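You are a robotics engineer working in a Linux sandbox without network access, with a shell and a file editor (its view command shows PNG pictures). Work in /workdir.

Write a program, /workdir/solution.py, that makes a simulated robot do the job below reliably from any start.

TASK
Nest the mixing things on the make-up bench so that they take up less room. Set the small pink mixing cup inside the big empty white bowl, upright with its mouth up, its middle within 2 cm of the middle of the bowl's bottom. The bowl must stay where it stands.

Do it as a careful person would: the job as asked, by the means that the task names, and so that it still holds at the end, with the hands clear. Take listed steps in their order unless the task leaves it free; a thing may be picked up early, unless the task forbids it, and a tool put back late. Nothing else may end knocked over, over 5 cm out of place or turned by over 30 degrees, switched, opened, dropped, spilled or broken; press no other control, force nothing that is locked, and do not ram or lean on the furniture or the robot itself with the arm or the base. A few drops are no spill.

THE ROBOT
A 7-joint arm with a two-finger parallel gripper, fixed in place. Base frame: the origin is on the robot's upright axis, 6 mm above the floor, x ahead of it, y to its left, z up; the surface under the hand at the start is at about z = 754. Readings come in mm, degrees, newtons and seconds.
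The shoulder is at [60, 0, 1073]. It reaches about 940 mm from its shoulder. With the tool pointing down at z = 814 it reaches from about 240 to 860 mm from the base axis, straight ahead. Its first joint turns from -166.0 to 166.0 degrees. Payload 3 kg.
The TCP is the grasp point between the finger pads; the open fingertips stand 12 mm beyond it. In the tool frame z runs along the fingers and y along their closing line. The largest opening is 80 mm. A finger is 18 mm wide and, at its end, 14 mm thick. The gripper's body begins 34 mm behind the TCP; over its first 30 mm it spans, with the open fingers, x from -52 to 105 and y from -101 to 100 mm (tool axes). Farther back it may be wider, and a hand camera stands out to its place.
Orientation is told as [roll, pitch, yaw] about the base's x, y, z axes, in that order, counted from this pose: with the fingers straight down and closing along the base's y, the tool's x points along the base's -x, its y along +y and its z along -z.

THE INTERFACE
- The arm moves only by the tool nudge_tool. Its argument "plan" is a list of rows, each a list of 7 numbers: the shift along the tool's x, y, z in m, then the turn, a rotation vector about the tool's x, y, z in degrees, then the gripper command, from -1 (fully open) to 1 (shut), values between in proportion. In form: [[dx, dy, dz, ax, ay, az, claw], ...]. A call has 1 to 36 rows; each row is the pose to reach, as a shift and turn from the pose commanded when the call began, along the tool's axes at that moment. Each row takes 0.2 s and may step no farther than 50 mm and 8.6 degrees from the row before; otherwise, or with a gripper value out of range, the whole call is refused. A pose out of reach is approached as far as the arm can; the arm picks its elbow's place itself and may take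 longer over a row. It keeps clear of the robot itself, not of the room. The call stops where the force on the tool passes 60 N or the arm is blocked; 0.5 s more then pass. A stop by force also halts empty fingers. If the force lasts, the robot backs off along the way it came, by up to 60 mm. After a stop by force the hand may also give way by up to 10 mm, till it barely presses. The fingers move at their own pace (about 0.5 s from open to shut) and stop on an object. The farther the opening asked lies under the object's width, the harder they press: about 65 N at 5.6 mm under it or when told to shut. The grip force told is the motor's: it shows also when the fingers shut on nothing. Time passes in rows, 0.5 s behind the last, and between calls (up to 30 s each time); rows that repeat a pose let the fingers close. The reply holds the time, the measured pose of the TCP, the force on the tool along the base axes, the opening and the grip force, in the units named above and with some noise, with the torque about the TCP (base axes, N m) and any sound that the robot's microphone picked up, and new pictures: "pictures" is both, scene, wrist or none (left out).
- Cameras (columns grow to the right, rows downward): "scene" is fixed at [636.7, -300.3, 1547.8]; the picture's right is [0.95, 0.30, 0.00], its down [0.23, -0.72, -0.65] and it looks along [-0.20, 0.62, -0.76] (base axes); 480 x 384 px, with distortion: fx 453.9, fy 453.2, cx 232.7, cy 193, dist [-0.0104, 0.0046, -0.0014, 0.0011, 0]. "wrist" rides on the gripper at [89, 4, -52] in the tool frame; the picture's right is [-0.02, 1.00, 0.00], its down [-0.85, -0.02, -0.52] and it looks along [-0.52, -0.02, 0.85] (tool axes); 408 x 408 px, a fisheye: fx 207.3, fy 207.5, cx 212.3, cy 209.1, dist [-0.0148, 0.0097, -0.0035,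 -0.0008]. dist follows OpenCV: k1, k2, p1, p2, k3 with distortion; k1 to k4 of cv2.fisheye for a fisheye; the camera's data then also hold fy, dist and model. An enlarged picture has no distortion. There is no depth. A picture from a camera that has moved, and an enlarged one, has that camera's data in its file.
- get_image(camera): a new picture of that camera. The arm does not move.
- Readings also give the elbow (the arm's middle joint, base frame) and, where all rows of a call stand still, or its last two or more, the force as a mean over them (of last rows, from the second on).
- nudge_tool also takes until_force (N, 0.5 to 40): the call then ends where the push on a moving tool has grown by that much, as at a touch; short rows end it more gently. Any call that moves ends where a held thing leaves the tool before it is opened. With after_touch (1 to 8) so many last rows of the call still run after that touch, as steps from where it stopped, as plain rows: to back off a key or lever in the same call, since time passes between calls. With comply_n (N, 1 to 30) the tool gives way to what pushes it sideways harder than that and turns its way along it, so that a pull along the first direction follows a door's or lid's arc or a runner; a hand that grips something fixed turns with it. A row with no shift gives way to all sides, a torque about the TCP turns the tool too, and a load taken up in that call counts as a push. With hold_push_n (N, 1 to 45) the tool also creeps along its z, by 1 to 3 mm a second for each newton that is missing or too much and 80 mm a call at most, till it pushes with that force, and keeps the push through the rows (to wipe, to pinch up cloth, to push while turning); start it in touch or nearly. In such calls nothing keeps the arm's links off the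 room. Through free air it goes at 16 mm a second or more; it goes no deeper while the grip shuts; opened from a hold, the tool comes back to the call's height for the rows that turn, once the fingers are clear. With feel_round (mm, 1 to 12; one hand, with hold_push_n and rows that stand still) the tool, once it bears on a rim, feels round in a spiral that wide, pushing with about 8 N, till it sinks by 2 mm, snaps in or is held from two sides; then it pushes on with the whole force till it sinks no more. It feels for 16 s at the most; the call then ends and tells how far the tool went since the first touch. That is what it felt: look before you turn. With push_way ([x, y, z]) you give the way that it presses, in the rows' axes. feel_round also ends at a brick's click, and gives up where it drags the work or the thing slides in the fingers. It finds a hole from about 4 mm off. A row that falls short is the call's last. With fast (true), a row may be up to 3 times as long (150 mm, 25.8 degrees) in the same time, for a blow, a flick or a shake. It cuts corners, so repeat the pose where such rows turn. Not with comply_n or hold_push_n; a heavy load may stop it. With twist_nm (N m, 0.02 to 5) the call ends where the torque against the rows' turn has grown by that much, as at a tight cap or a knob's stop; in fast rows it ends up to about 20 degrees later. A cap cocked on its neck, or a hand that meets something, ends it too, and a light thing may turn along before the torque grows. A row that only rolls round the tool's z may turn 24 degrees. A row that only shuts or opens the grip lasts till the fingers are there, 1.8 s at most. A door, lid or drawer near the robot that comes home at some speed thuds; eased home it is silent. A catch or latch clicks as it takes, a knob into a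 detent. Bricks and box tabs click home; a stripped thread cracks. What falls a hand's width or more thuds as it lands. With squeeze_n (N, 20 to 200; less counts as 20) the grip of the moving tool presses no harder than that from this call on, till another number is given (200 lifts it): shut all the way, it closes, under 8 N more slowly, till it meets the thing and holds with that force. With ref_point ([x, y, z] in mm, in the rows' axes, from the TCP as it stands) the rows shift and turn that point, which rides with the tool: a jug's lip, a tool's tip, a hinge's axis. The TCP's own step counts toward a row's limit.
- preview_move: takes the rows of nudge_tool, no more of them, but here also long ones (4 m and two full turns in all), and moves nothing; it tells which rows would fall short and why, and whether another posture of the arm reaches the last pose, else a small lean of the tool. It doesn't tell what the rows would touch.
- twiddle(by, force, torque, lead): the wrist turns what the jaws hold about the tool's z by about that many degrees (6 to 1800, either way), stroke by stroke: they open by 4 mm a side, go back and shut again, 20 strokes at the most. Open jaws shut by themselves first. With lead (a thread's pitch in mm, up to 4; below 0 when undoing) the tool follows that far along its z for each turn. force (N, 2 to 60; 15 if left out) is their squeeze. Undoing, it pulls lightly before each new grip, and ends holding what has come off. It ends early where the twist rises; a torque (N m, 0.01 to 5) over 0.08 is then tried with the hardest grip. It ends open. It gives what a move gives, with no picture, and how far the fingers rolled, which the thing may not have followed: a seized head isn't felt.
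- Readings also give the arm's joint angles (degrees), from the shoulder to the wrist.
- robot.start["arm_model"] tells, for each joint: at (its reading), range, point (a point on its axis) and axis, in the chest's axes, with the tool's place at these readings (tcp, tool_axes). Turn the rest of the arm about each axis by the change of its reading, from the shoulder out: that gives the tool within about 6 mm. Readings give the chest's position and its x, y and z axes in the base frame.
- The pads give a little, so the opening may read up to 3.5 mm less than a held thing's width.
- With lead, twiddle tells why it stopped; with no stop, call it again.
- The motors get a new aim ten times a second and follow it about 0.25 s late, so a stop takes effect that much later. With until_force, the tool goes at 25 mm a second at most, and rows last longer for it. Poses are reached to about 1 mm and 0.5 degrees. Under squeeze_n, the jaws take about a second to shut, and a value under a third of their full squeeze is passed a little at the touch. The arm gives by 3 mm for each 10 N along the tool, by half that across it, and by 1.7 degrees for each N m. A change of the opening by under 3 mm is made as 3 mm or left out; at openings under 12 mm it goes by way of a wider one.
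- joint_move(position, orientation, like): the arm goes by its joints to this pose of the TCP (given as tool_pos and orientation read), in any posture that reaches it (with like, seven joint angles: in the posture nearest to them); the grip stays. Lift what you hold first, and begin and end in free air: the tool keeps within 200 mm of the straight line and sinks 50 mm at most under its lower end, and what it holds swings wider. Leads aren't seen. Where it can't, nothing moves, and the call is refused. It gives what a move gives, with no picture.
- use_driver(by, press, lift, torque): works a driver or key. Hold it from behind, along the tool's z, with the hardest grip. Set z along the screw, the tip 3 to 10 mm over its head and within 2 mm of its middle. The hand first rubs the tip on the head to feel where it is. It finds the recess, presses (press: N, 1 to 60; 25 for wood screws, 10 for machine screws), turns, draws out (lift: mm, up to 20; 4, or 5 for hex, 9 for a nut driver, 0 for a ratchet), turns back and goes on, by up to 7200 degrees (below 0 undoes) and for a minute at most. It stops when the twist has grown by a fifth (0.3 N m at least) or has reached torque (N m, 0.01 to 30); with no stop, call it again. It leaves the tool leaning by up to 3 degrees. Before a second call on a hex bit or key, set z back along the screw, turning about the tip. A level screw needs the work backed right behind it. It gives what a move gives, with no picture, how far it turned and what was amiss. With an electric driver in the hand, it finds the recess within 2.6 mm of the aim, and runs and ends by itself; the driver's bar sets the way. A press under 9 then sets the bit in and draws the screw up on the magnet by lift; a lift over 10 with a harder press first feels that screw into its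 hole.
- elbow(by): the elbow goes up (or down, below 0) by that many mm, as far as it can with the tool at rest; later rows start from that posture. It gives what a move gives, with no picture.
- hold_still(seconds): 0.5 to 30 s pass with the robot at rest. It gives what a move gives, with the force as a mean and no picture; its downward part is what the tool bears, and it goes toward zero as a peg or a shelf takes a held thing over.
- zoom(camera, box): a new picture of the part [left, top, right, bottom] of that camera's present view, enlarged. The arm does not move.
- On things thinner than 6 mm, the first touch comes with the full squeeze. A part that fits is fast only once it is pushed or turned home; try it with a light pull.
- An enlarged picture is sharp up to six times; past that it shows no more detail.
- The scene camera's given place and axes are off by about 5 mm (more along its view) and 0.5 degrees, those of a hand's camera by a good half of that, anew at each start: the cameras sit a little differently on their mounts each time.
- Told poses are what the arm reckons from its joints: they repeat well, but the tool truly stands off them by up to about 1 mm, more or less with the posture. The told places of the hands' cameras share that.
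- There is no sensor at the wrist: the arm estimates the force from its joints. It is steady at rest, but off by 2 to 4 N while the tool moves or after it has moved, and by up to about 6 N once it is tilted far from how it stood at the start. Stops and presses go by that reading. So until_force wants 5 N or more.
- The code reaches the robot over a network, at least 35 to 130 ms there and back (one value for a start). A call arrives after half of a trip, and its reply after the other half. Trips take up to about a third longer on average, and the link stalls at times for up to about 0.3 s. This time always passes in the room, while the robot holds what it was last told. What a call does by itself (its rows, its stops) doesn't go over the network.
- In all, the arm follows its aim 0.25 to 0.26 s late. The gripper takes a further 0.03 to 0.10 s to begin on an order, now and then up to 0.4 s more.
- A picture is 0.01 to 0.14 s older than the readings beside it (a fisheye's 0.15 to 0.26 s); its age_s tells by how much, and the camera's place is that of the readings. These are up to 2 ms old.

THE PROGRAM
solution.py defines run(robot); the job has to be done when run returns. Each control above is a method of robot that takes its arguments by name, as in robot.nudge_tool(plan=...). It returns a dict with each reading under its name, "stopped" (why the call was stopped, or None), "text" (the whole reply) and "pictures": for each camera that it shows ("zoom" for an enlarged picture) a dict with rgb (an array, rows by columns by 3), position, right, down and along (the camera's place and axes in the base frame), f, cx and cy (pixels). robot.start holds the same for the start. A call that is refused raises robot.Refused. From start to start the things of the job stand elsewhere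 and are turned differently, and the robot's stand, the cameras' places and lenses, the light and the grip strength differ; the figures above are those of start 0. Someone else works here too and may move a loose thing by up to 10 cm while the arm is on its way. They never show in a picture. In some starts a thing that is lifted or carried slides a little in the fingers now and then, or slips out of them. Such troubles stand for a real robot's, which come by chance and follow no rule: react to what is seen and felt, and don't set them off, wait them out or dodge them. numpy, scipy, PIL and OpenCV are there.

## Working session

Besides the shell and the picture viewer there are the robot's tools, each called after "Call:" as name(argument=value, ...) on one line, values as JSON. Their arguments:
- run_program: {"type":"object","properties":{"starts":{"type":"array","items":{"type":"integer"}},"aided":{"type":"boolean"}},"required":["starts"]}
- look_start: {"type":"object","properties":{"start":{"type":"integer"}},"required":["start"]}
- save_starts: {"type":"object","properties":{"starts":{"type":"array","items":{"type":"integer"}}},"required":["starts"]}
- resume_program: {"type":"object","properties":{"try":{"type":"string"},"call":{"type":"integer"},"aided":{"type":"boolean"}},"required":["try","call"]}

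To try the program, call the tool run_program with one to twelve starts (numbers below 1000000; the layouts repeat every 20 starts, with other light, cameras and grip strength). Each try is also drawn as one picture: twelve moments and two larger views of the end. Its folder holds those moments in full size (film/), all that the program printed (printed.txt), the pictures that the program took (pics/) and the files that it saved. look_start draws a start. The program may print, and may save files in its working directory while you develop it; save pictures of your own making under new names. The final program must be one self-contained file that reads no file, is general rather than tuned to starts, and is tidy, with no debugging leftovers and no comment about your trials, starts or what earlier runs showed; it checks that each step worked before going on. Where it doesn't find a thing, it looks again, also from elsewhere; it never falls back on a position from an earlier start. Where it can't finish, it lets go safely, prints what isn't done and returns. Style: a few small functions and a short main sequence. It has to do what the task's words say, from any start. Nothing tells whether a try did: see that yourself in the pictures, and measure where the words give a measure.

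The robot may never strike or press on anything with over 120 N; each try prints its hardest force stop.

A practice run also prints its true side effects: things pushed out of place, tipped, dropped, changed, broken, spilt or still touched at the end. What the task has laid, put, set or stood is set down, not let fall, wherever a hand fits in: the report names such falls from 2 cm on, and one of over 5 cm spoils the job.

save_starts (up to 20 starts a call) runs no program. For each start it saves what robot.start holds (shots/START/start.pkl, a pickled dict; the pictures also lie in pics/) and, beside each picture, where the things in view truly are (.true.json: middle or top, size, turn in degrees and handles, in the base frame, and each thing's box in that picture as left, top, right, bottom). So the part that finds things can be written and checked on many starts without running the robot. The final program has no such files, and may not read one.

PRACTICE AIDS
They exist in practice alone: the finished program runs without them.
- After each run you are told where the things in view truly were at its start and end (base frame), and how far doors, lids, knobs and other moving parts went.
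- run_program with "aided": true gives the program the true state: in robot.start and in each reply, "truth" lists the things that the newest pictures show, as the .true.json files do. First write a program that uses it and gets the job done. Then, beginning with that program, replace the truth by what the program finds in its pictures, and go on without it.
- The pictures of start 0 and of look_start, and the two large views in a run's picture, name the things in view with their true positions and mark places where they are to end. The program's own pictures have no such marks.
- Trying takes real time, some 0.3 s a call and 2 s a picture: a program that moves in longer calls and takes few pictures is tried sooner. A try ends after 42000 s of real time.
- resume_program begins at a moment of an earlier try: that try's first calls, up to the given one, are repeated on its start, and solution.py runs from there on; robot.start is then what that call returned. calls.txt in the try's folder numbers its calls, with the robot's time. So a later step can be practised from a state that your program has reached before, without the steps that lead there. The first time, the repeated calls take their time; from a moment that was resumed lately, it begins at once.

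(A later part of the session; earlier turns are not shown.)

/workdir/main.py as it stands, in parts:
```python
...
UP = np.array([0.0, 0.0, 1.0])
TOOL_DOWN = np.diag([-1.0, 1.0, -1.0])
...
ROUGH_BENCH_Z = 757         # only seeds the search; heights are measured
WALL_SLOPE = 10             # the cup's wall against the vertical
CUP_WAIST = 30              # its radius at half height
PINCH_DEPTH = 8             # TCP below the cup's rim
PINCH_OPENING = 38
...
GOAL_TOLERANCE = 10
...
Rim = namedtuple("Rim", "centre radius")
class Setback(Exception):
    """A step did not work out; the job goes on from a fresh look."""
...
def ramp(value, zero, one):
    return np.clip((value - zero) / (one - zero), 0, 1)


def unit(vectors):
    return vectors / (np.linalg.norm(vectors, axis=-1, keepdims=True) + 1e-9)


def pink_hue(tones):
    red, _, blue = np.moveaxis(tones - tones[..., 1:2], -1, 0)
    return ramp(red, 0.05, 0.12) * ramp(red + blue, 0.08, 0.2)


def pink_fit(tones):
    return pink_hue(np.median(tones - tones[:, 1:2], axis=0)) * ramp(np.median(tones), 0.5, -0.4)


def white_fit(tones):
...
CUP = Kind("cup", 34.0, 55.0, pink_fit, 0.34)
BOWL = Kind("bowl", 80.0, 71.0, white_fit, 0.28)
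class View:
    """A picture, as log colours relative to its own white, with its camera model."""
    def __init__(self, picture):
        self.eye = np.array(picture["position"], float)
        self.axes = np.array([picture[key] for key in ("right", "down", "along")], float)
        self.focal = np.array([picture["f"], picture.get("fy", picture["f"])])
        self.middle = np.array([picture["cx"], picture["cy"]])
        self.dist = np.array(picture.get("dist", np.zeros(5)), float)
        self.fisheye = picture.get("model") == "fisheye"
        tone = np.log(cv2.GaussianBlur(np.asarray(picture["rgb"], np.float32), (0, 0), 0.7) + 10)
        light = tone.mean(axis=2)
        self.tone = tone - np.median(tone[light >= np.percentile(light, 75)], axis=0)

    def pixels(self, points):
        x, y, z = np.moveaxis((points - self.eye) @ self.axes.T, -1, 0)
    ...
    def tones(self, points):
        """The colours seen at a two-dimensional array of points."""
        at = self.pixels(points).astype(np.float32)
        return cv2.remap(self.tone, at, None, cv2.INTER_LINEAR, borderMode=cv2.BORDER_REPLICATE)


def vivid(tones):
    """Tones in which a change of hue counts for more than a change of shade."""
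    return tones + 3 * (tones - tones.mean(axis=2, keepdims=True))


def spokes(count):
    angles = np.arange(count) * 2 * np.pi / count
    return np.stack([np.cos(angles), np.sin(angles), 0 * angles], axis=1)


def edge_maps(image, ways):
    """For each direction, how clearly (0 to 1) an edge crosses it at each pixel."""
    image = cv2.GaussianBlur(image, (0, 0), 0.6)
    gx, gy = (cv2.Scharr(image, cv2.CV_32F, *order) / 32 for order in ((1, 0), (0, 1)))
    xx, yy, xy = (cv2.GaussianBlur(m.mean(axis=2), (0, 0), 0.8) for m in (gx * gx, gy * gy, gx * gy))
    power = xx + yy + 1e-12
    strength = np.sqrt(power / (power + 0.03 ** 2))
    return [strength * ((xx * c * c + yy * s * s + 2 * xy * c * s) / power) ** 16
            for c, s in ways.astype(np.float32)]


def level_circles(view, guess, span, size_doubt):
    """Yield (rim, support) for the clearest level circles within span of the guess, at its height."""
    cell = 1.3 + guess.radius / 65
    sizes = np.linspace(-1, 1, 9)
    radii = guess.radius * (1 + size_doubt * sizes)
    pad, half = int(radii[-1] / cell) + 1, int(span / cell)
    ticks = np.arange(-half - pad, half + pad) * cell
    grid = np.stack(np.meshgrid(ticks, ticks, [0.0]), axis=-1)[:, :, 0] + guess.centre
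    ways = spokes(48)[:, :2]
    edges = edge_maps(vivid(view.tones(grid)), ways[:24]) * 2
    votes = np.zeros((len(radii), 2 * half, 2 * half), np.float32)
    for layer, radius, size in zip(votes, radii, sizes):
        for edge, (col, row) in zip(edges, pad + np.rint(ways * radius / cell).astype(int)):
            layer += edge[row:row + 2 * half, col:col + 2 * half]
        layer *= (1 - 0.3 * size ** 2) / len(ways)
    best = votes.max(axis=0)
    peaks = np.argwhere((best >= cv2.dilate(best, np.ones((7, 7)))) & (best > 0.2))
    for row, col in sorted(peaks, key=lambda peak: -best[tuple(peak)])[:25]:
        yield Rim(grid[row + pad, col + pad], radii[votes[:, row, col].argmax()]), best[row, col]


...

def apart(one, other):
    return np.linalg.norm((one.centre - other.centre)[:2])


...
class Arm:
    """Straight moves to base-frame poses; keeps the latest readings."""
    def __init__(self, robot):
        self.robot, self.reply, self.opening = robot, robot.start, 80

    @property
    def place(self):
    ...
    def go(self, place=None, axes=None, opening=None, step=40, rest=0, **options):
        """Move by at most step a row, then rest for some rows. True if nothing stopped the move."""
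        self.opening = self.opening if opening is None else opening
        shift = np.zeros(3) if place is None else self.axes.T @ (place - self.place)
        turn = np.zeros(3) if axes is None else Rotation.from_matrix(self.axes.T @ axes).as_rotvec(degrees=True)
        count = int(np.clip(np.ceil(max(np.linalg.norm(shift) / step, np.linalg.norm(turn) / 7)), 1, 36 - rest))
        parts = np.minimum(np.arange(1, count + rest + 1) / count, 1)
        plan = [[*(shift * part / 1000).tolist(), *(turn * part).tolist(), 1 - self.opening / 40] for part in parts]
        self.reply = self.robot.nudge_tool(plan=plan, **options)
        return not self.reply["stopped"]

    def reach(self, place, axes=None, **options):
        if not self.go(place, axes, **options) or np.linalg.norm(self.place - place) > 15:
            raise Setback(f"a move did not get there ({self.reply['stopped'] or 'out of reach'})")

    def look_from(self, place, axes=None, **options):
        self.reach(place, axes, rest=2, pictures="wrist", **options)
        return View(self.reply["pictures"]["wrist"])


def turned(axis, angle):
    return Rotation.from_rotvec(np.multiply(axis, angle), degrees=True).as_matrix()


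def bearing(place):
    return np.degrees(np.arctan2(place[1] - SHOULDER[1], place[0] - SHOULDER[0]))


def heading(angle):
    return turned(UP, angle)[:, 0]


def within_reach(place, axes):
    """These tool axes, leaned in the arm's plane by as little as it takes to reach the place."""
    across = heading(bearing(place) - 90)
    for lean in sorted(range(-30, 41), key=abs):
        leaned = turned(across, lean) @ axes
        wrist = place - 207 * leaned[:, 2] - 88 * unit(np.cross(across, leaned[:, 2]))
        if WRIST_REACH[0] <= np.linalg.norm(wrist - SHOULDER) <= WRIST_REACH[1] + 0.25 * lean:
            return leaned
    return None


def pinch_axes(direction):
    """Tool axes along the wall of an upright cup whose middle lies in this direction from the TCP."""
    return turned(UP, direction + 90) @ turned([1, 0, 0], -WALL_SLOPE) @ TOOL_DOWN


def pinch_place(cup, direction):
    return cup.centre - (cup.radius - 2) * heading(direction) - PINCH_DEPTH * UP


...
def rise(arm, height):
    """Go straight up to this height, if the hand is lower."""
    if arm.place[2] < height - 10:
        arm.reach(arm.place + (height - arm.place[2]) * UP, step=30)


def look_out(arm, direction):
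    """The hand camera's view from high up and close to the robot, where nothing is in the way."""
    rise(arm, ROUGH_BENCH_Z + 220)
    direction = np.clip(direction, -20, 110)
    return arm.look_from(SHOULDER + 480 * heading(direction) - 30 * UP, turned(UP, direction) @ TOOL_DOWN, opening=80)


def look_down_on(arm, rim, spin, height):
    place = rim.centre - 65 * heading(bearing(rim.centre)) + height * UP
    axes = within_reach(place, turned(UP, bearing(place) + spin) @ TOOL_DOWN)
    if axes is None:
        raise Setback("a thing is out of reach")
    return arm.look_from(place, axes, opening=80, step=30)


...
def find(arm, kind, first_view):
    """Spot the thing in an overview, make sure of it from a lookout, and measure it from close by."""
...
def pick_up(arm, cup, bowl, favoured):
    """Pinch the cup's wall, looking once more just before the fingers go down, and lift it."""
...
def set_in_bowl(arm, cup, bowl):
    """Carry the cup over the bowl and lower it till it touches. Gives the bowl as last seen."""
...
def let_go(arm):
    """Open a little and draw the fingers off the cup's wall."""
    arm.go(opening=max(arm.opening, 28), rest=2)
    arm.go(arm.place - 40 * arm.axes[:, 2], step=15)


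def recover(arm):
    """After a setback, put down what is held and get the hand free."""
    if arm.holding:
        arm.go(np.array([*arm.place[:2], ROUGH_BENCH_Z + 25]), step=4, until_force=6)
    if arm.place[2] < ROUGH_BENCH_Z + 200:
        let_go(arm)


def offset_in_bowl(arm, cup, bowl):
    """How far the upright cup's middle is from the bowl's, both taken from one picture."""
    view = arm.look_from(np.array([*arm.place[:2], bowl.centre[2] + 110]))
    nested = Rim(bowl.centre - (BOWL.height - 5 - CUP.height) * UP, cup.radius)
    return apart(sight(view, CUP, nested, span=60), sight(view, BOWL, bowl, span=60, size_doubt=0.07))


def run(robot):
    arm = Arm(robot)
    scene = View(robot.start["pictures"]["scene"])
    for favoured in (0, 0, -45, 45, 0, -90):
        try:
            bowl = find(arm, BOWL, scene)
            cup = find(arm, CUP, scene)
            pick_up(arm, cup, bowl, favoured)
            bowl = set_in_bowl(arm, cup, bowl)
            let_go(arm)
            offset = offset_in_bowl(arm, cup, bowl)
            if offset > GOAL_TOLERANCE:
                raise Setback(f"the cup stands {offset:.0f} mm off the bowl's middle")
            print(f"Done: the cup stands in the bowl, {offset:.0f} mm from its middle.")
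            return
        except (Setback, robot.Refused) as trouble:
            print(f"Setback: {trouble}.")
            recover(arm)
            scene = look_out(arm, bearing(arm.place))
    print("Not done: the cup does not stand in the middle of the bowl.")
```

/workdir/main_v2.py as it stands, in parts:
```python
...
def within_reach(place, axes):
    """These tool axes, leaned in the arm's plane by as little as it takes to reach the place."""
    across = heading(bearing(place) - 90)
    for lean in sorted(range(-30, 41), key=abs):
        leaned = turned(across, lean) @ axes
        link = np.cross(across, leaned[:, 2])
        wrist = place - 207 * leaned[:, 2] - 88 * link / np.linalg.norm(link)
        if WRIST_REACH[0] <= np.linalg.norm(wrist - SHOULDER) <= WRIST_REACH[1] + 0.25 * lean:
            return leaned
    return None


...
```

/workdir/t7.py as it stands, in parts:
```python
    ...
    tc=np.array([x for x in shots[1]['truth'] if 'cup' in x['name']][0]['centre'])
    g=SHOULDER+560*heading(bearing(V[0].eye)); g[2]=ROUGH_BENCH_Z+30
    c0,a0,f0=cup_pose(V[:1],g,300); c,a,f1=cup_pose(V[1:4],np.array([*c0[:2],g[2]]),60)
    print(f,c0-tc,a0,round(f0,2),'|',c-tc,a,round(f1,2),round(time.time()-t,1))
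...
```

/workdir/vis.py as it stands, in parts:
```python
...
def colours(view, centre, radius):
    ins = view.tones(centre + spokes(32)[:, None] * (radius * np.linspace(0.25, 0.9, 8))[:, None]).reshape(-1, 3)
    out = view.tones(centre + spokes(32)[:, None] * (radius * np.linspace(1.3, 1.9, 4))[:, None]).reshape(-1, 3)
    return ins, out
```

View /workdir/m.png

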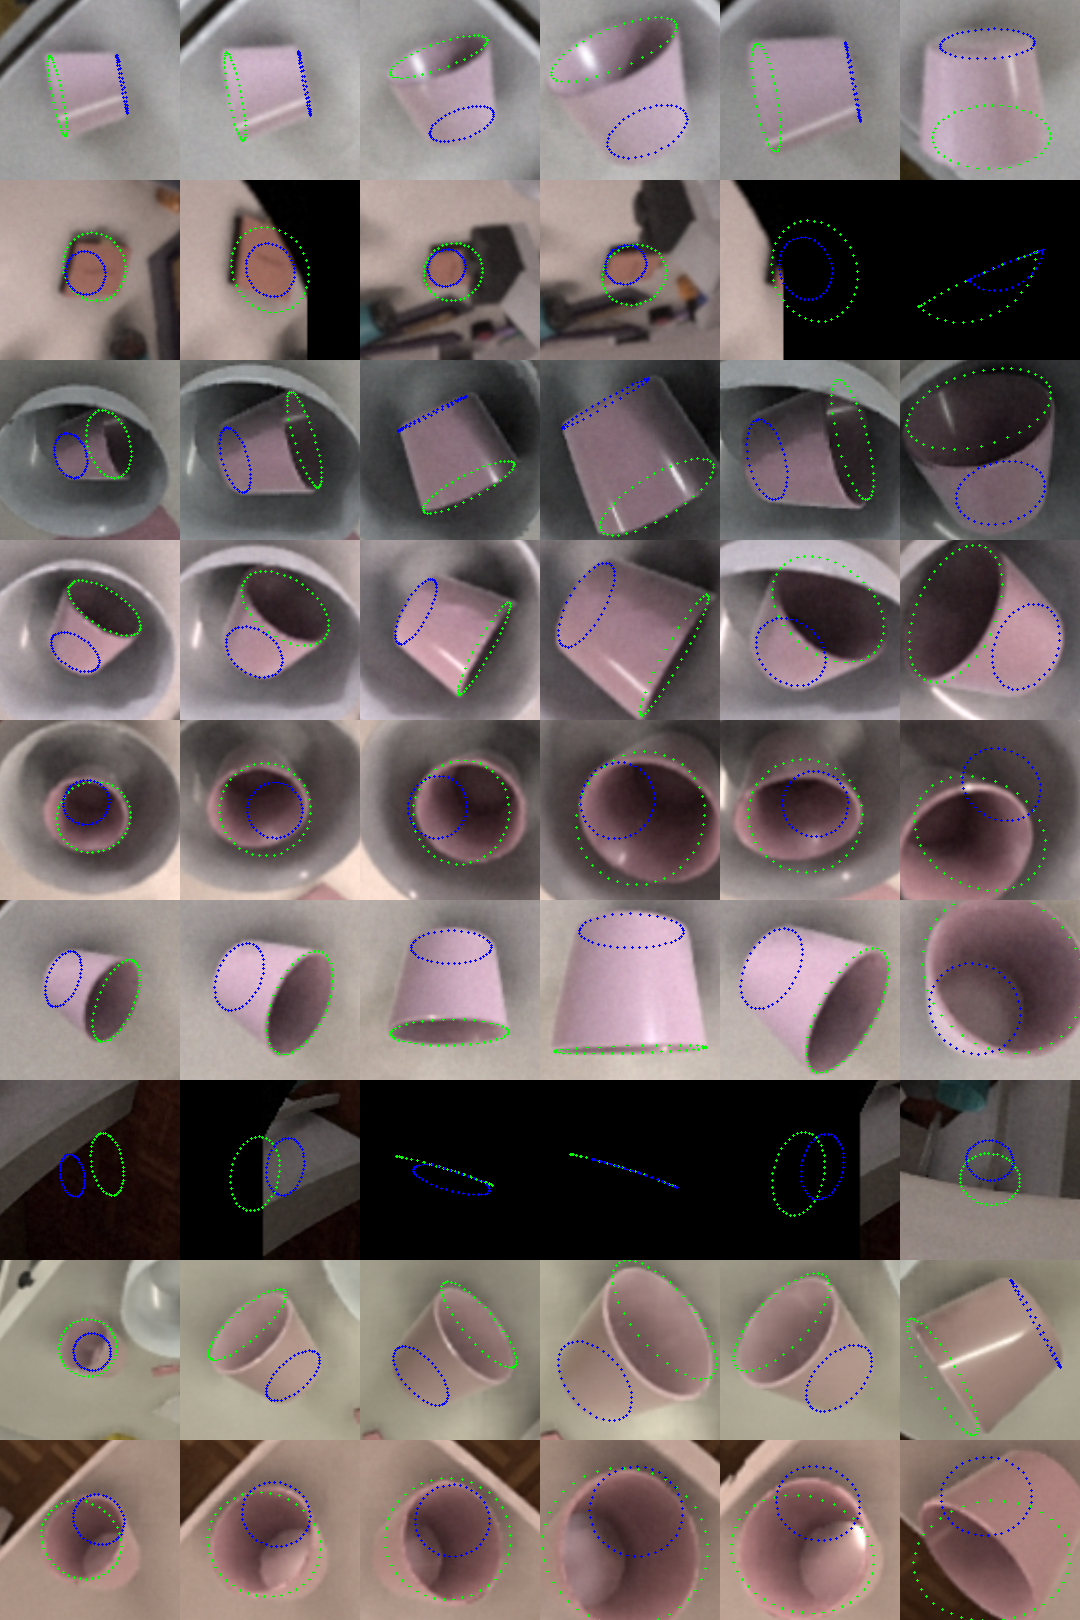

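```bash
cd /workdir && cp main_v2.py main.py && python3 - <<'E'
s=open('main.py').read()
s=s.replace('''def pink_fit(tones):
    red, _, blue = np.median(tones - tones[:, 1:2], axis=0)
    return ramp(red, 0.05, 0.12) * ramp(red + blue, 0.08, 0.2) * ramp(np.median(tones), 0.5, -0.4)
''','''def unit(vectors):
    return vectors / (np.linalg.norm(vectors, axis=-1, keepdims=True) + 1e-9)


def pink_hue(tones):
    red, _, blue = np.moveaxis(tones - tones[..., 1:2], -1, 0)
    return ramp(red, 0.05, 0.12) * ramp(red + blue, 0.08, 0.2)


def pink_fit(tones):
    return pink_hue(np.median(tones - tones[:, 1:2], axis=0)) * ramp(np.median(tones), 0.5, -0.4)
''')
s=s.replace('''        self.tone = tone - np.median(tone[light >= np.percentile(light, 75)], axis=0)
''','''        self.tone = tone - np.median(tone[light >= np.percentile(light, 75)], axis=0)
        self.edges = edge_tensor(self.tone)
''')
s=s.replace('''        at = self.pixels(points).astype(np.float32)
        return cv2.remap(self.tone, at, None, cv2.INTER_LINEAR, borderMode=cv2.BORDER_REPLICATE)
''','''        return sample(self.tone, self.pixels(points))


def sample(image, pixels):
    return cv2.remap(image, pixels.astype(np.float32), None, cv2.INTER_LINEAR, borderMode=cv2.BORDER_REPLICATE)
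''')
a=s.index('def edge_maps'); b=s.index('def level_circles')
s=s[:a]+'''def level_grid(centre, ticks):
    return np.stack(np.meshgrid(ticks, ticks, [0.0]), axis=-1)[:, :, 0] + centre


def edge_tensor(tones):
    """The smoothed products xx, yy and xy of the colour gradients at each pixel."""
    image = cv2.GaussianBlur(vivid(tones), (0, 0), 0.6)
    gx, gy = (cv2.Scharr(image, cv2.CV_32F, *order) / 32 for order in ((1, 0), (0, 1)))
    return cv2.GaussianBlur(np.mean(np.stack([gx * gx, gy * gy, gx * gy], axis=2), axis=3), (0, 0), 0.8)


def edge_clarity(tensor, normal):
    """How clearly (0 to 1) the tensor shows an edge with this normal."""
    (xx, yy, xy), (c, s) = np.moveaxis(tensor, -1, 0), np.moveaxis(normal.astype(np.float32), -1, 0)
    power = xx + yy + 1e-12
    return np.sqrt(power / (power + 0.03 ** 2)) * ((xx * c * c + yy * s * s + 2 * xy * c * s) / power) ** 16


'''+s[b:]
s=s.replace('''    ticks = np.arange(-half - pad, half + pad) * cell
    grid = np.stack(np.meshgrid(ticks, ticks, [0.0]), axis=-1)[:, :, 0] + guess.centre
    ways = spokes(48)[:, :2]
    edges = edge_maps(vivid(view.tones(grid)), ways[:24]) * 2
''','''    grid = level_grid(guess.centre, np.arange(-half - pad, half + pad) * cell)
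    ways, tensor = spokes(48)[:, :2], edge_tensor(view.tones(grid))
    edges = [edge_clarity(tensor, way) for way in ways[:24]] * 2
''')
s=s.replace('''def apart(one, other):''','''def cup_outlines(view, centres, axes):
    """For each pose, a line round the cup's rim, down one flank, round the foot and up the other flank."""
    gaze = centres - view.eye
    side = unit(np.cross(axes, gaze))
    bulge = np.cross(axes, side) * np.sign(np.sum(axes * gaze, axis=1, keepdims=True))
    knots, steps = [0, 16, 22, 29, 35], np.arange(36)
    along = np.interp(steps, knots, [1, 1, -1, -1, 1]) * CUP.height / 2
    around = np.interp(steps, knots, [2, 0, 0, -1, -1]) * np.pi
    radius = CUP_WAIST + along * np.tan(np.radians(WALL_SLOPE))
    return np.stack([along, radius * np.cos(around), radius * np.sin(around)], 1) @ np.stack([axes, side, bulge], 1)


def outline_fit(view, centres, axes):
    """How well (0 to 1) a cup with each of these middles and axes fits the view's edges and colours."""
    outlines = cup_outlines(view, centres, axes)
    line = view.pixels(centres[:, None] + outlines)
    normals = np.diff(line, axis=1)[:, :, ::-1] * [1, -1]
    clarity = edge_clarity(sample(view.edges, (line[:, 1:] + line[:, :-1]) / 2), unit(normals))
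    pinkness = pink_hue(view.tones(centres[:, None] + 0.7 * outlines[:, ::2]).mean(axis=1))
    return np.average(clarity, axis=1, weights=np.linalg.norm(normals, axis=2) + 1e-6) * np.sqrt(pinkness)


def cup_pose(views, guess, span):
    """The middle and axis of the standing, leaning or lying cup that fits the views best, and how well."""
    def best(centres, axes, count):
        fits = np.mean([outline_fit(view, centres, axes) for view in views], axis=0)
        order = np.argsort(-fits * (abs(centres[:, 2] - guess[2]) < 20))[:count]
        return centres[order], axes[order], fits[order]

    grid = level_grid(guess, np.arange(-span, span, 4.0))
    places = np.vstack([guess, grid[np.median([pink_hue(view.tones(grid)) for view in views], axis=0) > 0.2]])
    ways = [UP, *unit(spokes(14) + 0.8 * UP), *unit(spokes(20) + 0.2 * UP)]
    centres, axes, fits = map(np.concatenate, zip(*(best(places, 0 * places + way, 3) for way in ways)))
    chance = np.random.default_rng(0)
    for spread in np.geomspace(4, 0.7, 10):
        shifts, turns = chance.normal(0, spread, (2, 40 * len(centres), 3))
        centres, axes, fits = best(centres.repeat(40, 0) + shifts, unit(axes.repeat(40, 0) + turns / 40), 40)
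    return centres[0], axes[0], fits[0]


def apart(one, other):''')
s=s.replace('''PINCH_DEPTH = 8 ''','''CUP_WAIST = 30              # its radius at half height
PINCH_DEPTH = 8 ''')
s=s.replace('''        link = np.cross(across, leaned[:, 2])
        wrist = place - 207 * leaned[:, 2] - 88 * link / np.linalg.norm(link)
''','''        wrist = place - 207 * leaned[:, 2] - 88 * unit(np.cross(across, leaned[:, 2]))
''')
open('main.py','w').write(s)
s=open('t7.py').read()
s=s.replace("cup_pose(V[1:4],np.array([*c0[:2],g[2]]),60)","cup_pose(V[3:],np.array([*(tc+9)[:2],g[2]]),60)").replace("ROUGH_BENCH_Z+30","ROUGH_BENCH_Z+38")
open('t7.py','w').write(s)
E
python3 t7.py 01
```

```text
runs/011_start30/drop.pkl [ 77.47 279.45   3.15] [-0.08  0.62  0.78] 0.43 | [ 8.16 -3.79 -8.24] [ 0.79 -0.55  0.27] 0.27 1.1
runs/011_start31/drop.pkl [-17.86  93.24 -18.86] [0.05 0.65 0.76] 0.44 | [ 1.26 -1.31 -2.77] [-0.31  0.94  0.16] 0.25 1.5
runs/011_start32/drop.pkl [  7.22 146.05  20.78] [-0.07  0.61  0.79] 0.52 | [-0.9   0.1   1.88] [-0.96  0.23  0.16] 0.42 1.2
runs/011_start33/drop.pkl [-2.93 -3.4   1.24] [-0.85 -0.51  0.13] 0.54 | [ 2.17  2.75 -2.52] [-0.88 -0.48  0.08] 0.47 1.3
runs/012_start1/drop.pkl [-2.8  -3.2   4.23] [ 0.05 -0.02  1.  ] 0.52 | [-2.69  1.72 -1.52] [ 0.04 -0.06  1.  ] 0.44 1.5
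runs/012_start56/drop.pkl [-1.73 -3.31  5.75] [-0.59  0.49  0.64] 0.7 | [-0.48  0.39  1.91] [-0.58  0.5   0.64] 0.59 1.2
runs/012_start6/drop.pkl [-5.9  -1.01  2.16] [-0.09 -0.73  0.67] 0.51 | [-1.7   0.55  0.47] [-0.16 -0.77  0.62] 0.44 3.2
runs/012_start7/drop.pkl [ 1.56  0.85 -3.57] [-0.35 -0.92  0.17] 0.43 | [-2.45 -1.24  1.11] [-0.36 -0.92  0.15] 0.53 0.9
runs/012_start9/drop.pkl [-283.09  205.85  -23.87] [-0.74  0.19  0.64] 0.5 | [-1.79 -2.19  2.18] [-0.16 -0.8   0.58] 0.45 1.1
```

View /workdir/m.png

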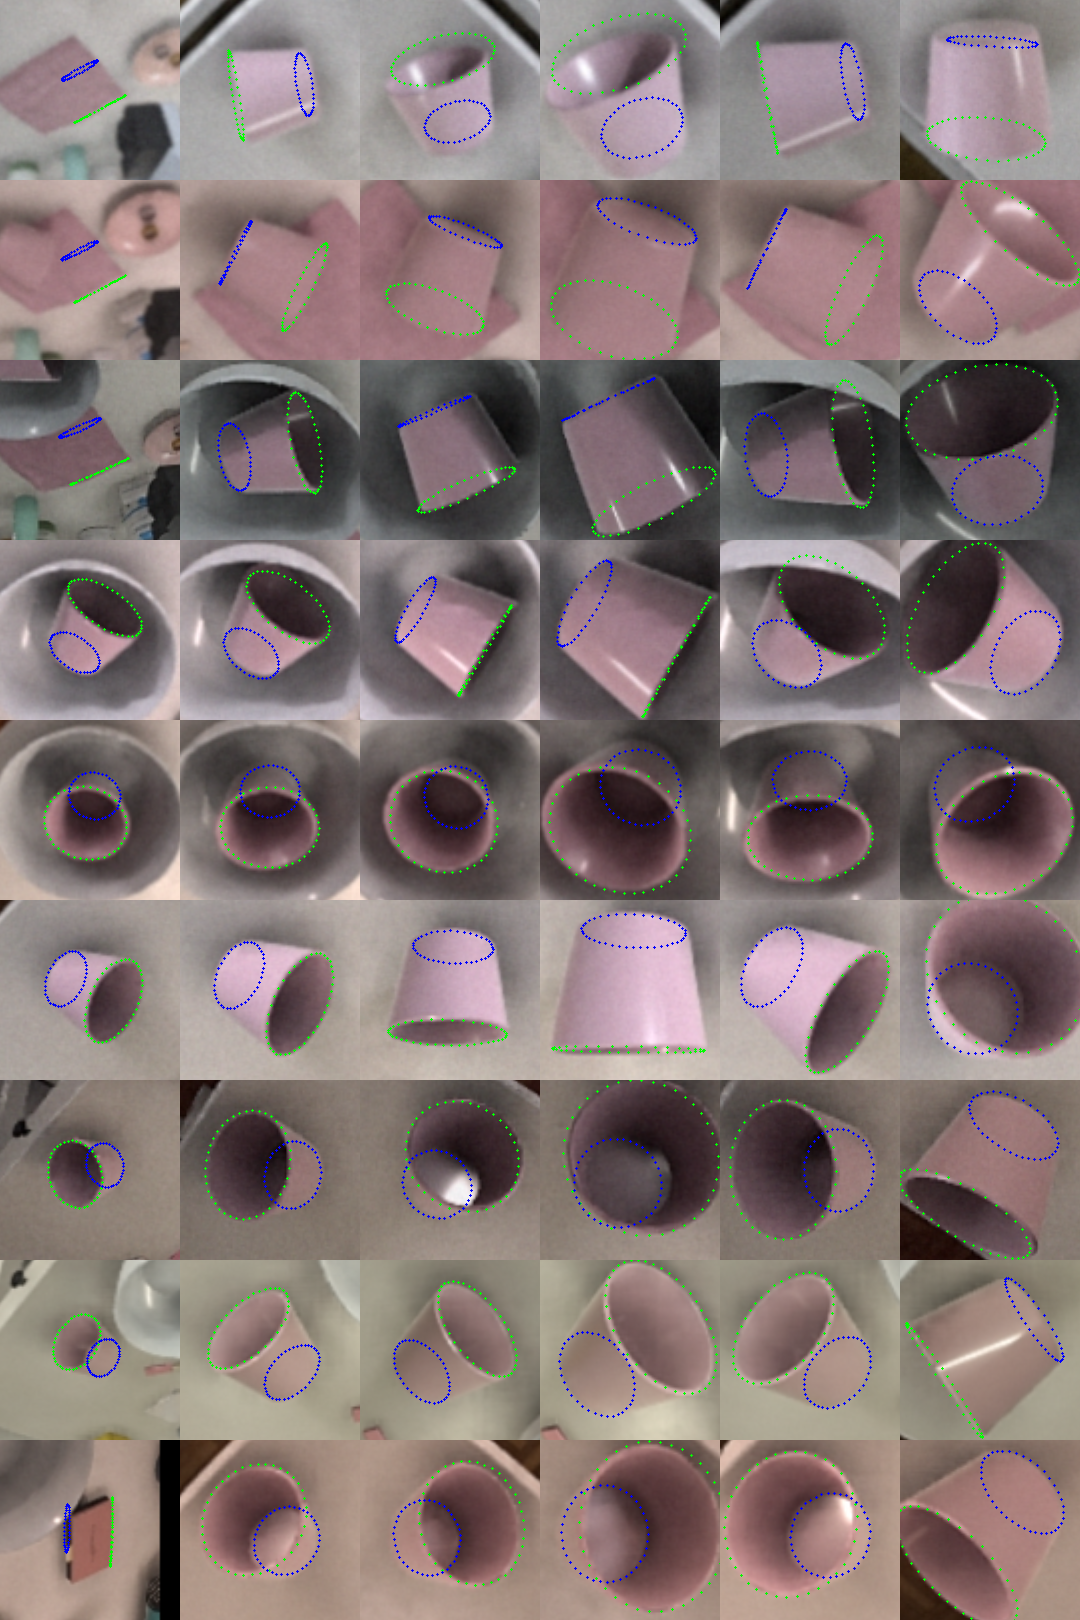

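```bash
cd /workdir && python3 - <<'E'
s=open('main.py').read()
s=s.replace('''CUP_WAIST = 30              # its radius at half height
''','''CUP_FOOT_RADIUS = 26
''')
s=s.replace('''    radius = CUP_WAIST + along * np.tan(np.radians(WALL_SLOPE))
''','''    radius = np.interp(along, [-CUP.height / 2, CUP.height / 2], [CUP_FOOT_RADIUS, CUP.radius])
''')
s=s.replace('''    pinkness = pink_hue(view.tones(centres[:, None] + 0.7 * outlines[:, ::2]).mean(axis=1))
    return np.average(clarity, axis=1, weights=np.linalg.norm(normals, axis=2) + 1e-6) * np.sqrt(pinkness)
''','''    weights = np.linalg.norm(normals, axis=2) + 1e-6
    weights[:, :8] *= ramp(np.sum(axes * unit(view.eye - centres), axis=1, keepdims=True), 0.1, 0.3)
    pinkness = pink_hue(view.tones(centres[:, None] + 0.7 * outlines[:, ::2]).mean(axis=1))
    return np.average(clarity, axis=1, weights=weights) * np.sqrt(pinkness)
''')
s=s.replace('''        self.robot, self.reply, self.opening = robot, robot.start, 80
''','''        self.robot, self.reply, self.opening = robot, robot.start, 80
        self.last_shut_at = None
''')
s=s.replace('''        self.reply = self.robot.nudge_tool(plan=plan, **options)
''','''        self.reply = self.robot.nudge_tool(plan=plan, **options)
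        if self.opening == 0:
            self.last_shut_at = self.place
''')
s=s.replace('''def look_down_on(arm, rim, spin, height):
    place = rim.centre - 65 * heading(bearing(rim.centre)) + height * UP
    axes = within_reach(place, turned(UP, bearing(place) + spin) @ TOOL_DOWN)
    if axes is None:
        raise Setback("a thing is out of reach")
    return arm.look_from(place, axes, opening=80, step=30)
''','''def pointing_down(place, spin):
    axes = within_reach(place, turned(UP, bearing(place) + spin) @ TOOL_DOWN)
    if axes is None:
        raise Setback("a thing is out of reach")
    return axes


def look_down_on(arm, point, spin, height):
    place = point - 65 * heading(bearing(point)) + height * UP
    return arm.look_from(place, pointing_down(place, spin), opening=80, step=30)
''')
s=s.replace("look_down_on(arm, rim, spin, height)","look_down_on(arm, rim.centre, spin, height)")
a=s.index('def recover(arm)'); b=s.index('def offset_in_bowl')
s=s[:a]+s[b:]
a=s.index('def run(robot)')
s=s[:a]+'''def nest_cup(arm, view, favoured):
    bowl = find(arm, BOWL, view)
    cup = find(arm, CUP, view)
    pick_up(arm, cup, bowl, favoured)
    bowl = set_in_bowl(arm, cup, bowl)
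    let_go(arm)
    offset = offset_in_bowl(arm, cup, bowl)
    if offset > GOAL_TOLERANCE:
        raise Setback(f"the cup stands {offset:.0f} mm off the bowl's middle")
    print(f"Done: the cup stands in the bowl, {offset:.0f} mm from its middle.")


# ---------------------------------------------------------------- after a setback

def free_hand(arm):
    """Put down what is held and get the fingers clear."""
    if arm.holding:
        arm.go(np.array([*arm.place[:2], ROUGH_BENCH_Z + 25]), step=4, until_force=6)
    if arm.place[2] < ROUGH_BENCH_Z + 200:
        let_go(arm)


def push_upright(arm, centre, axis):
    """With the shut fingers, swing the top of a tipped cup's rim over its foot."""
    hinge = unit(np.cross(axis, UP))
    mouth_way, top_way = np.cross(UP, hinge), np.cross(hinge, axis)
    heel = centre - CUP.height / 2 * axis - CUP_FOOT_RADIUS * top_way
    lip = centre + CUP.height / 2 * axis + CUP.radius * top_way
    swings = np.linspace(0, np.degrees(np.arccos(axis[2])) - 15, 6)
    path = [heel + turned(hinge, swing) @ (lip - heel) + 9 * mouth_way - 6 * UP for swing in swings]
    path[0] += 8 * mouth_way
    spin = (np.degrees(np.arctan2(axis[1], axis[0])) - bearing(lip) + 45) % 180 - 45
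    axes = pointing_down(path[0], spin)
    arm.reach(path[0] + 40 * UP, axes, opening=0, step=20)
    for place in path:
        arm.reach(place, axes, step=5, until_force=8)
    arm.reach(arm.place + 40 * UP, step=15)


def stand_cup_up(arm):
    """Look at the cup from three sides, around where the fingers left it, and right it if it has tipped."""
    rise(arm, ROUGH_BENCH_Z + 220)
    centre = arm.last_shut_at
    for height, span in ((200, 250), (140, 50)):
        guess = np.array([*centre[:2], ROUGH_BENCH_Z + 38])
        centre, axis, fit = cup_pose([look_down_on(arm, guess, spin, height) for spin in (-60, 20, 100)], guess, span)
        if fit < 0.2:
            return
    if axis[2] < 0.9:
        print("The cup has tipped; standing it up.")
        push_upright(arm, centre, axis)


def run(robot):
    arm = Arm(robot)
    for attempt, favoured in enumerate((0, 0, -45, 45, 0, -90)):
        try:
            if arm.last_shut_at is not None:
                stand_cup_up(arm)
            view = look_out(arm, bearing(arm.place)) if attempt else View(robot.start["pictures"]["scene"])
            nest_cup(arm, view, favoured)
            return
        except (Setback, robot.Refused) as trouble:
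            print(f"Setback: {trouble}.")
            free_hand(arm)
    print("Not done: the cup does not stand in the middle of the bowl.")
'''
open('main.py','w').write(s)
s=open('t7.py').read()
s=s.replace("cup_pose(V[:1],g,300)","cup_pose(V[:3],g,300)")
open('t7.py','w').write(s)
E
python3 t7.py 01
cat > tiptail.py <<'E'


# ---- development: tip the cup on purpose, as if it had slipped
_nest=nest_cup; _first=[True]
def nest_cup(arm,view,favoured):
    if not _first[0]: return _nest(arm,view,favoured)
    _first[0]=False; rng=np.random.default_rng(int(abs(arm.place[0]*10))+SEED)
    T={}
    def upd(): T.update({t['name']:t for t in arm.reply.get('truth') or []})
    def rim(t,r): return Rim(np.array([*t['centre'][:2],t['foot_top_z'][1]]),r)
    look_out(arm,45); upd(); like=arm.reply['joint angles']; home=(arm.reply['tool_pos'],arm.reply['orientation'])
    bowl=rim(T['rinsing bowl'],80)
    for _ in range(2):
        cup=rim(T['mask mixing cup'],34); d=bearing(cup.centre)-90
        place=pinch_place(cup,d); axes=pinch_axes(d)@turned([0,1,0],-40)
        if axes[:,2]@heading(d+90)<0: raise RuntimeError('sign')
        arm.look_from(place+60*UP,axes,opening=38); upd()
    arm.reach(place,axes,step=8); arm.go(opening=0,rest=4,squeeze_n=60)
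    arm.reach(np.array([*place[:2],bowl.centre[2]+100]),step=15)
    inbowl=rng.random()<PBOWL; v=cup.centre-bowl.centre; v[2]=0
    tgt=bowl.centre+(heading(rng.uniform(0,360))*rng.uniform(0,15) if inbowl else unit(v)*rng.uniform(150,max(160,np.linalg.norm(v)*0.8))+25*np.cross(UP,unit(v)))
    held=axes.T@(cup.centre-27*UP-place); spin=rng.uniform(-120,200)
    arm.go(tgt+100*UP,turned(UP,bearing(tgt)+spin/2)@TOOL_DOWN)
    axes=turned(UP,bearing(tgt)+spin)@TOOL_DOWN@turned([0,1,0],35)
    p=tgt+(2 if inbowl else -24)*UP-axes@held
    arm.go(p+70*UP,axes); arm.go(p,axes,step=5,until_force=6)
    arm.go(opening=30,rest=3); arm.go(arm.place-35*arm.axes[:,2]+(-arm.axes[:,2]*[1,1,0])*40,step=8)
    arm.go(arm.place+110*UP,turned(UP,bearing(tgt)+spin)@TOOL_DOWN)
    arm.reply=arm.robot.joint_move(position=home[0],orientation=home[1],like=like)
    arm.last_shut_at=arm.last_shut_at+unit(v)*rng.uniform(-80,80)
    raise Setback('tipped on purpose')
E
cat > devtail.py <<'E'


# ---- development logger
import pickle as _pk
_run=run
class _Proxy:
    def __init__(s,robot): s._r=robot; s.log=[('start',{},robot.start)]; s.notes=[]
    def __getattr__(s,n):
        f=getattr(s._r,n)
        if n in('start','Refused'): return f
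        def g(**k):
            r=f(**k); s.log.append((n,k,r)); return r
        return g
def run(robot):
    p=_Proxy(robot); G=globals(); tri=G['triangulate']; cp=G['cup_pose']
    def t(*a):
        o=tri(*a); p.notes.append((len(p.log),o[0].centre.round(1).tolist(),round(float(o[0].radius),1),round(float(o[1]),1))); return o
    def c(*a):
        o=cp(*a); tr=[x for x in p.log[-1][2].get('truth') or [] if x['name']=='mask mixing cup']
        print(f"@{len(p.log)-1} fit {o[2]:.2f} tilt {np.degrees(np.arccos(o[1][2])):.0f}",*[f"true {x['tilt']} err {np.round(o[0]-x['centre']).astype(int)}" for x in tr]); return o
    G['triangulate']=t; G['cup_pose']=c
    try: _run(p)
    finally:
        _pk.dump((p.log,p.notes),open('log2.pkl','wb'))
        try:
            a=Arm(robot); a.reply=[r for _,_,r in p.log if 'tool_pos' in r][-1]
            rise(a,1050); a.go(np.array([420.,-150,1080]),turned(UP,-20)@TOOL_DOWN)
        except Exception as e: print('park',e)
E
python3 - <<'E'
import pickle
L,N=pickle.load(open('/workdir/runs/009_start35/log2.pkl','rb')); print(L[3][2].keys())
import sys; sys.path.insert(0,'/workdir')
from main import *
d=-90; print((pinch_axes(d)@turned([0,1,0],-40)).round(2))
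E
(cat main.py; echo "SEED=0; PBOWL=0.5"; cat tiptail.py devtail.py) > solution.py
```

```text
runs/011_start30/drop.pkl [ 2.96 -3.04 -0.98] [ 0.85 -0.48  0.19] 0.34 | [ 7.51 -4.33 -7.08] [ 0.78 -0.55  0.28] 0.31 1.9
runs/011_start31/drop.pkl [-16.19  99.65 -21.52] [0.06 0.68 0.74] 0.27 | [ 1.17 -1.22 -2.04] [-0.32  0.93  0.16] 0.28 2.5
runs/011_start32/drop.pkl [-1.65 -1.88  1.51] [-0.97  0.21  0.16] 0.46 | [-1.48  0.24  2.42] [-0.96  0.22  0.19] 0.47 2.3
runs/011_start33/drop.pkl [ 3.06  4.89 -9.67] [-0.87 -0.49  0.06] 0.5 | [ 2.23  2.53 -2.86] [-0.87 -0.48  0.1 ] 0.46 2.7
runs/012_start1/drop.pkl [ 0.13 -0.87  3.38] [-0.03 -0.08  1.  ] 0.48 | [ 2.36  6.14 -4.87] [-0.04 -0.09  0.99] 0.42 3.1
runs/012_start56/drop.pkl [-0.46 -0.93  3.32] [-0.59  0.47  0.66] 0.69 | [-0.43  0.42  2.84] [-0.59  0.48  0.65] 0.58 2.3
runs/012_start6/drop.pkl [-3.72 -0.85  1.03] [-0.12 -0.73  0.67] 0.46 | [-2.26  0.08  0.46] [-0.14 -0.74  0.65] 0.43 9.0
runs/012_start7/drop.pkl [-0.53  0.02 -1.16] [-0.35 -0.92  0.17] 0.5 | [-2.37 -1.4   1.2 ] [-0.36 -0.92  0.17] 0.54 1.4
runs/012_start9/drop.pkl [ 0.88 -1.57  1.89] [-0.19 -0.77  0.61] 0.44 | [-0.83 -2.23  1.43] [-0.17 -0.79  0.59] 0.45 2.1
dict_keys(['stopped', 'text', 'time', 'tool_pos', 'orientation', 'force', 'mean force', 'wrist_torque', 'width', 'gripper_force', 'joint angles', 'elbow', "joints allow a turn about the tool's z of", 'chest position', 'chest axes', 'truth', 'pictures'])
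[[-0.77  0.    0.64]
 [-0.11  0.98 -0.13]
 [-0.63 -0.17 -0.75]]
```

```bash
cd /workdir && sed -i 's/turned(\[0,1,0\],-40)/turned([0,1,0],-33)/; s/turned(\[0,1,0\],35)/turned([0,1,0],42)/' tiptail.py && (cat main.py; echo "SEED=0; PBOWL=0.5"; cat tiptail.py devtail.py) > solution.py
```

```text
(no output)
```

Call:
run_program(starts=[30,31,54,56], aided=true)

```text
start 30: the program ran to its end; ended at 382 s after 159 calls; force stops 0; side effects: mask cup tipped; picture: runs/013_start30/film.png
truly, at the start (base frame, mm): mask mixing cup middle [593.0, 434.0, 789.0], turned -69.0 degrees; rinse bowl top [187.0, 381.0, 766.0], turned -162.0 degrees; rinsing bowl middle [187.0, 381.0, 797.0], turned -162.0 degrees
truly, at the end (base frame, mm): mask mixing cup middle [625.0, -781.0, 33.0], turned -1.0 degrees; rinse bowl top [186.0, 383.0, 766.0], turned -162.0 degrees
truly, parts that move: middle bench drawer slides from 0 (shut) to 280 (open) mm: 54.5 at the start, 54.5 to 54.5 on the way, 54.5 at the end; face brush head turns from 0 (shut) to 360 (open) degrees: 0 at the start, 0 to 0 on the way, 0 at the end; face brush button slides from 0 (shut) to 2 (open) mm: -0 at the start, -0 to -0 on the way, -0 at the end; mask pump slides from 0 (shut) to 11 (open) mm: -0 at the start, -0 to -0 on the way, -0 at the end; jewellery bath button slides from 0 (shut) to 2 (open) mm: -0 at the start, -0 to -0 on the way, -0 at the end; palette lid turns from 0 (shut) to 115 (open) degrees: -0 at the start, -0 to -0 on the way, -0 at the end; jewellery bath lid turns from 0 (shut) to 100 (open) degrees: -0 at the start, -0 to -0 on the way, -0 at the end; left bench drawer slides from 0 (shut) to 280 (open) mm: 0 at the start, 0 to 0 on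 the way, 0 at the end
Setback: tipped on purpose.
@16 fit 0.35 tilt 79 true 81 err [ 2  0 -3]
@19 fit 0.39 tilt 82 true 81 err [ 2 -1  0]
The cup has tipped; standing it up.
Setback: no upright cup was found.
@45 fit 0.37 tilt 82 true 81 err [1 0 0]
@48 fit 0.37 tilt 79 true 81 err [ 2  1 -1]
The cup has tipped; standing it up.
Setback: no upright cup was found.
@74 fit 0.23 tilt 96 true 81 err [-161 1359  782]
@77 fit 0.21 tilt 67 true 81 err [-179 1400  745]
The cup has tipped; standing it up.
Setback: no upright cup was found.
@103 fit 0.23 tilt 70 true 81 err [-181 1402  745]
@106 fit 0.21 tilt 80 true 81 err [-188 1401  742]
The cup has tipped; standing it up.
Setback: no upright cup was found.
@132 fit 0.25 tilt 77 true 81 err [-189 1402  742]
@135 fit 0.21 tilt 71 true 81 err [-181 1400  748]
The cup has tipped; standing it up.
Setback: no upright cup was found.
Not done: the cup does not stand in the middle of the bowl.

start 31: the program ran to its end; ended at 104 s after 42 calls; force stops 0; side effects: none; picture: runs/013_start31/film.png
truly, at the start (base frame, mm): mask mixing cup middle [607.0, 425.0, 796.0], turned 171.0 degrees; rinse bowl top [363.0, 356.0, 773.0], turned -147.0 degrees
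truly, at the end (base frame, mm): mask mixing cup middle [364.0, 356.0, 801.0], turned 98.0 degrees; rinse bowl top [363.0, 356.0, 773.0], turned -147.0 degrees
truly, parts that move: palette lid turns from 0 (shut) to 115 (open) degrees: -0 at the start, -0 to -0 on the way, -0 at the end; face brush head turns from 0 (shut) to 360 (open) degrees: 0 at the start, 0 to 0 on the way, 0 at the end; jewellery bath button slides from 0 (shut) to 2 (open) mm: -0 at the start, -0 to -0 on the way, -0 at the end; jewellery bath lid turns from 0 (shut) to 100 (open) degrees: -0 at the start, -0 to -0 on the way, -0 at the end; mask pump slides from 0 (shut) to 11 (open) mm: -0 at the start, -0 to -0 on the way, -0 at the end; middle bench drawer slides from 0 (shut) to 280 (open) mm: 0 at the start, 0 to 0 on the way, 0 at the end; left bench drawer slides from 0 (shut) to 280 (open) mm: 0 at the start, 0 to 0 on the way, 0 at the end
Setback: tipped on purpose.
@16 fit 0.52 tilt 0 true 0 err [ 1 -2  0]
@19 fit 0.45 tilt 2 true 0 err [ 1  1 -2]
Done: the cup stands in the bowl, 2 mm from its middle.

start 54: the program ran to its end; ended at 102 s after 42 calls; force stops 0; side effects: none; picture: runs/013_start54/film.png
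truly, at the start (base frame, mm): mask mixing cup middle [665.0, 425.0, 789.0], turned -136.0 degrees; rinse bowl top [344.0, 388.0, 767.0], turned -180.0 degrees
truly, at the end (base frame, mm): mask mixing cup middle [345.0, 387.0, 794.0], turned -147.0 degrees; rinse bowl top [344.0, 388.0, 767.0], turned -180.0 degrees
truly, parts that move: palette lid turns from 0 (shut) to 115 (open) degrees: -0 at the start, -0 to -0 on the way, -0 at the end; face brush head turns from 0 (shut) to 360 (open) degrees: 0 at the start, 0 to 0 on the way, 0 at the end; face brush button slides from 0 (shut) to 2 (open) mm: -0 at the start, -0 to -0 on the way, -0 at the end; jewellery bath button slides from 0 (shut) to 2 (open) mm: -0 at the start, -0 to -0 on the way, -0 at the end; jewellery bath lid turns from 0 (shut) to 100 (open) degrees: -0 at the start, -0 to -0 on the way, -0 at the end; soap pump slides from 0 (shut) to 11 (open) mm: -0 at the start, -0 to -0 on the way, -0 at the end; middle bench drawer slides from 0 (shut) to 280 (open) mm: 0 at the start, 0 to 0 on the way, 0 at the end
Setback: tipped on purpose.
@16 fit 0.49 tilt 4 true 0 err [ 0 -1  3]
@19 fit 0.48 tilt 0 true 0 err [-1 -2  2]
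Done: the cup stands in the bowl, 4 mm from its middle.

start 56: the program ran to its end; ended at 381 s after 159 calls; force stops 0; side effects: mask cup tipped; picture: runs/013_start56/film.png
truly, at the start (base frame, mm): mask mixing cup middle [520.0, 365.0, 795.0], turned -57.0 degrees; rinse bowl top [215.0, 443.0, 772.0], turned -132.0 degrees
truly, at the end (base frame, mm): mask mixing cup middle [816.0, 181.0, 38.0], turned 6.0 degrees; rinse bowl top [209.0, 447.0, 772.0], turned -129.0 degrees
truly, parts that move: middle bench drawer slides from 0 (shut) to 280 (open) mm: 0 at the start, 0 to 0 on the way, 0 at the end; face brush head turns from 0 (shut) to 360 (open) degrees: 0 at the start, 0 to 0 on the way, 0 at the end; jewellery bath button slides from 0 (shut) to 2 (open) mm: -0 at the start, -0 to -0 on the way, -0 at the end; palette lid turns from 0 (shut) to 115 (open) degrees: -0 at the start, -0 to -0 on the way, -0 at the end; mask pump slides from 0 (shut) to 11 (open) mm: -0 at the start, -0 to -0 on the way, -0 at the end; jewellery bath lid turns from 0 (shut) to 100 (open) degrees: -0 at the start, -0 to -0 on the way, -0 at the end; straightener arm turns from 0 (shut) to 7 (open) degrees: -0 at the start, -0 to -0 on the way, -0 at the end; right bench drawer slides from 0 (shut) to 280 (open) mm: -0 at the start, -0 to -0 on the way, -0 at the end
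Setback: tipped on purpose.
@16 fit 0.55 tilt 86 true 81 err [ 2 -1  1]
@19 fit 0.59 tilt 81 true 81 err [-1  0  3]
The cup has tipped; standing it up.
Setback: no upright cup was found.
@45 fit 0.54 tilt 81 true 81 err [0 0 2]
@48 fit 0.59 tilt 81 true 81 err [0 1 2]
The cup has tipped; standing it up.
Setback: no upright cup was found.
@74 fit 0.23 tilt 92 true 81 err [-393  392  777]
@77 fit 0.24 tilt 89 true 81 err [-403  427  746]
The cup has tipped; standing it up.
Setback: no upright cup was found.
@103 fit 0.42 tilt 102 true 81 err [-658  419  753]
@106 fit 0.31 tilt 56 true 81 err [-658  411  750]
The cup has tipped; standing it up.
Setback: no upright cup was found.
@132 fit 0.30 tilt 54 true 81 err [-660  414  748]
@135 fit 0.32 tilt 56 true 81 err [-659  412  750]
The cup has tipped; standing it up.
Setback: no upright cup was found.
Not done: the cup does not stand in the middle of the bowl.
```

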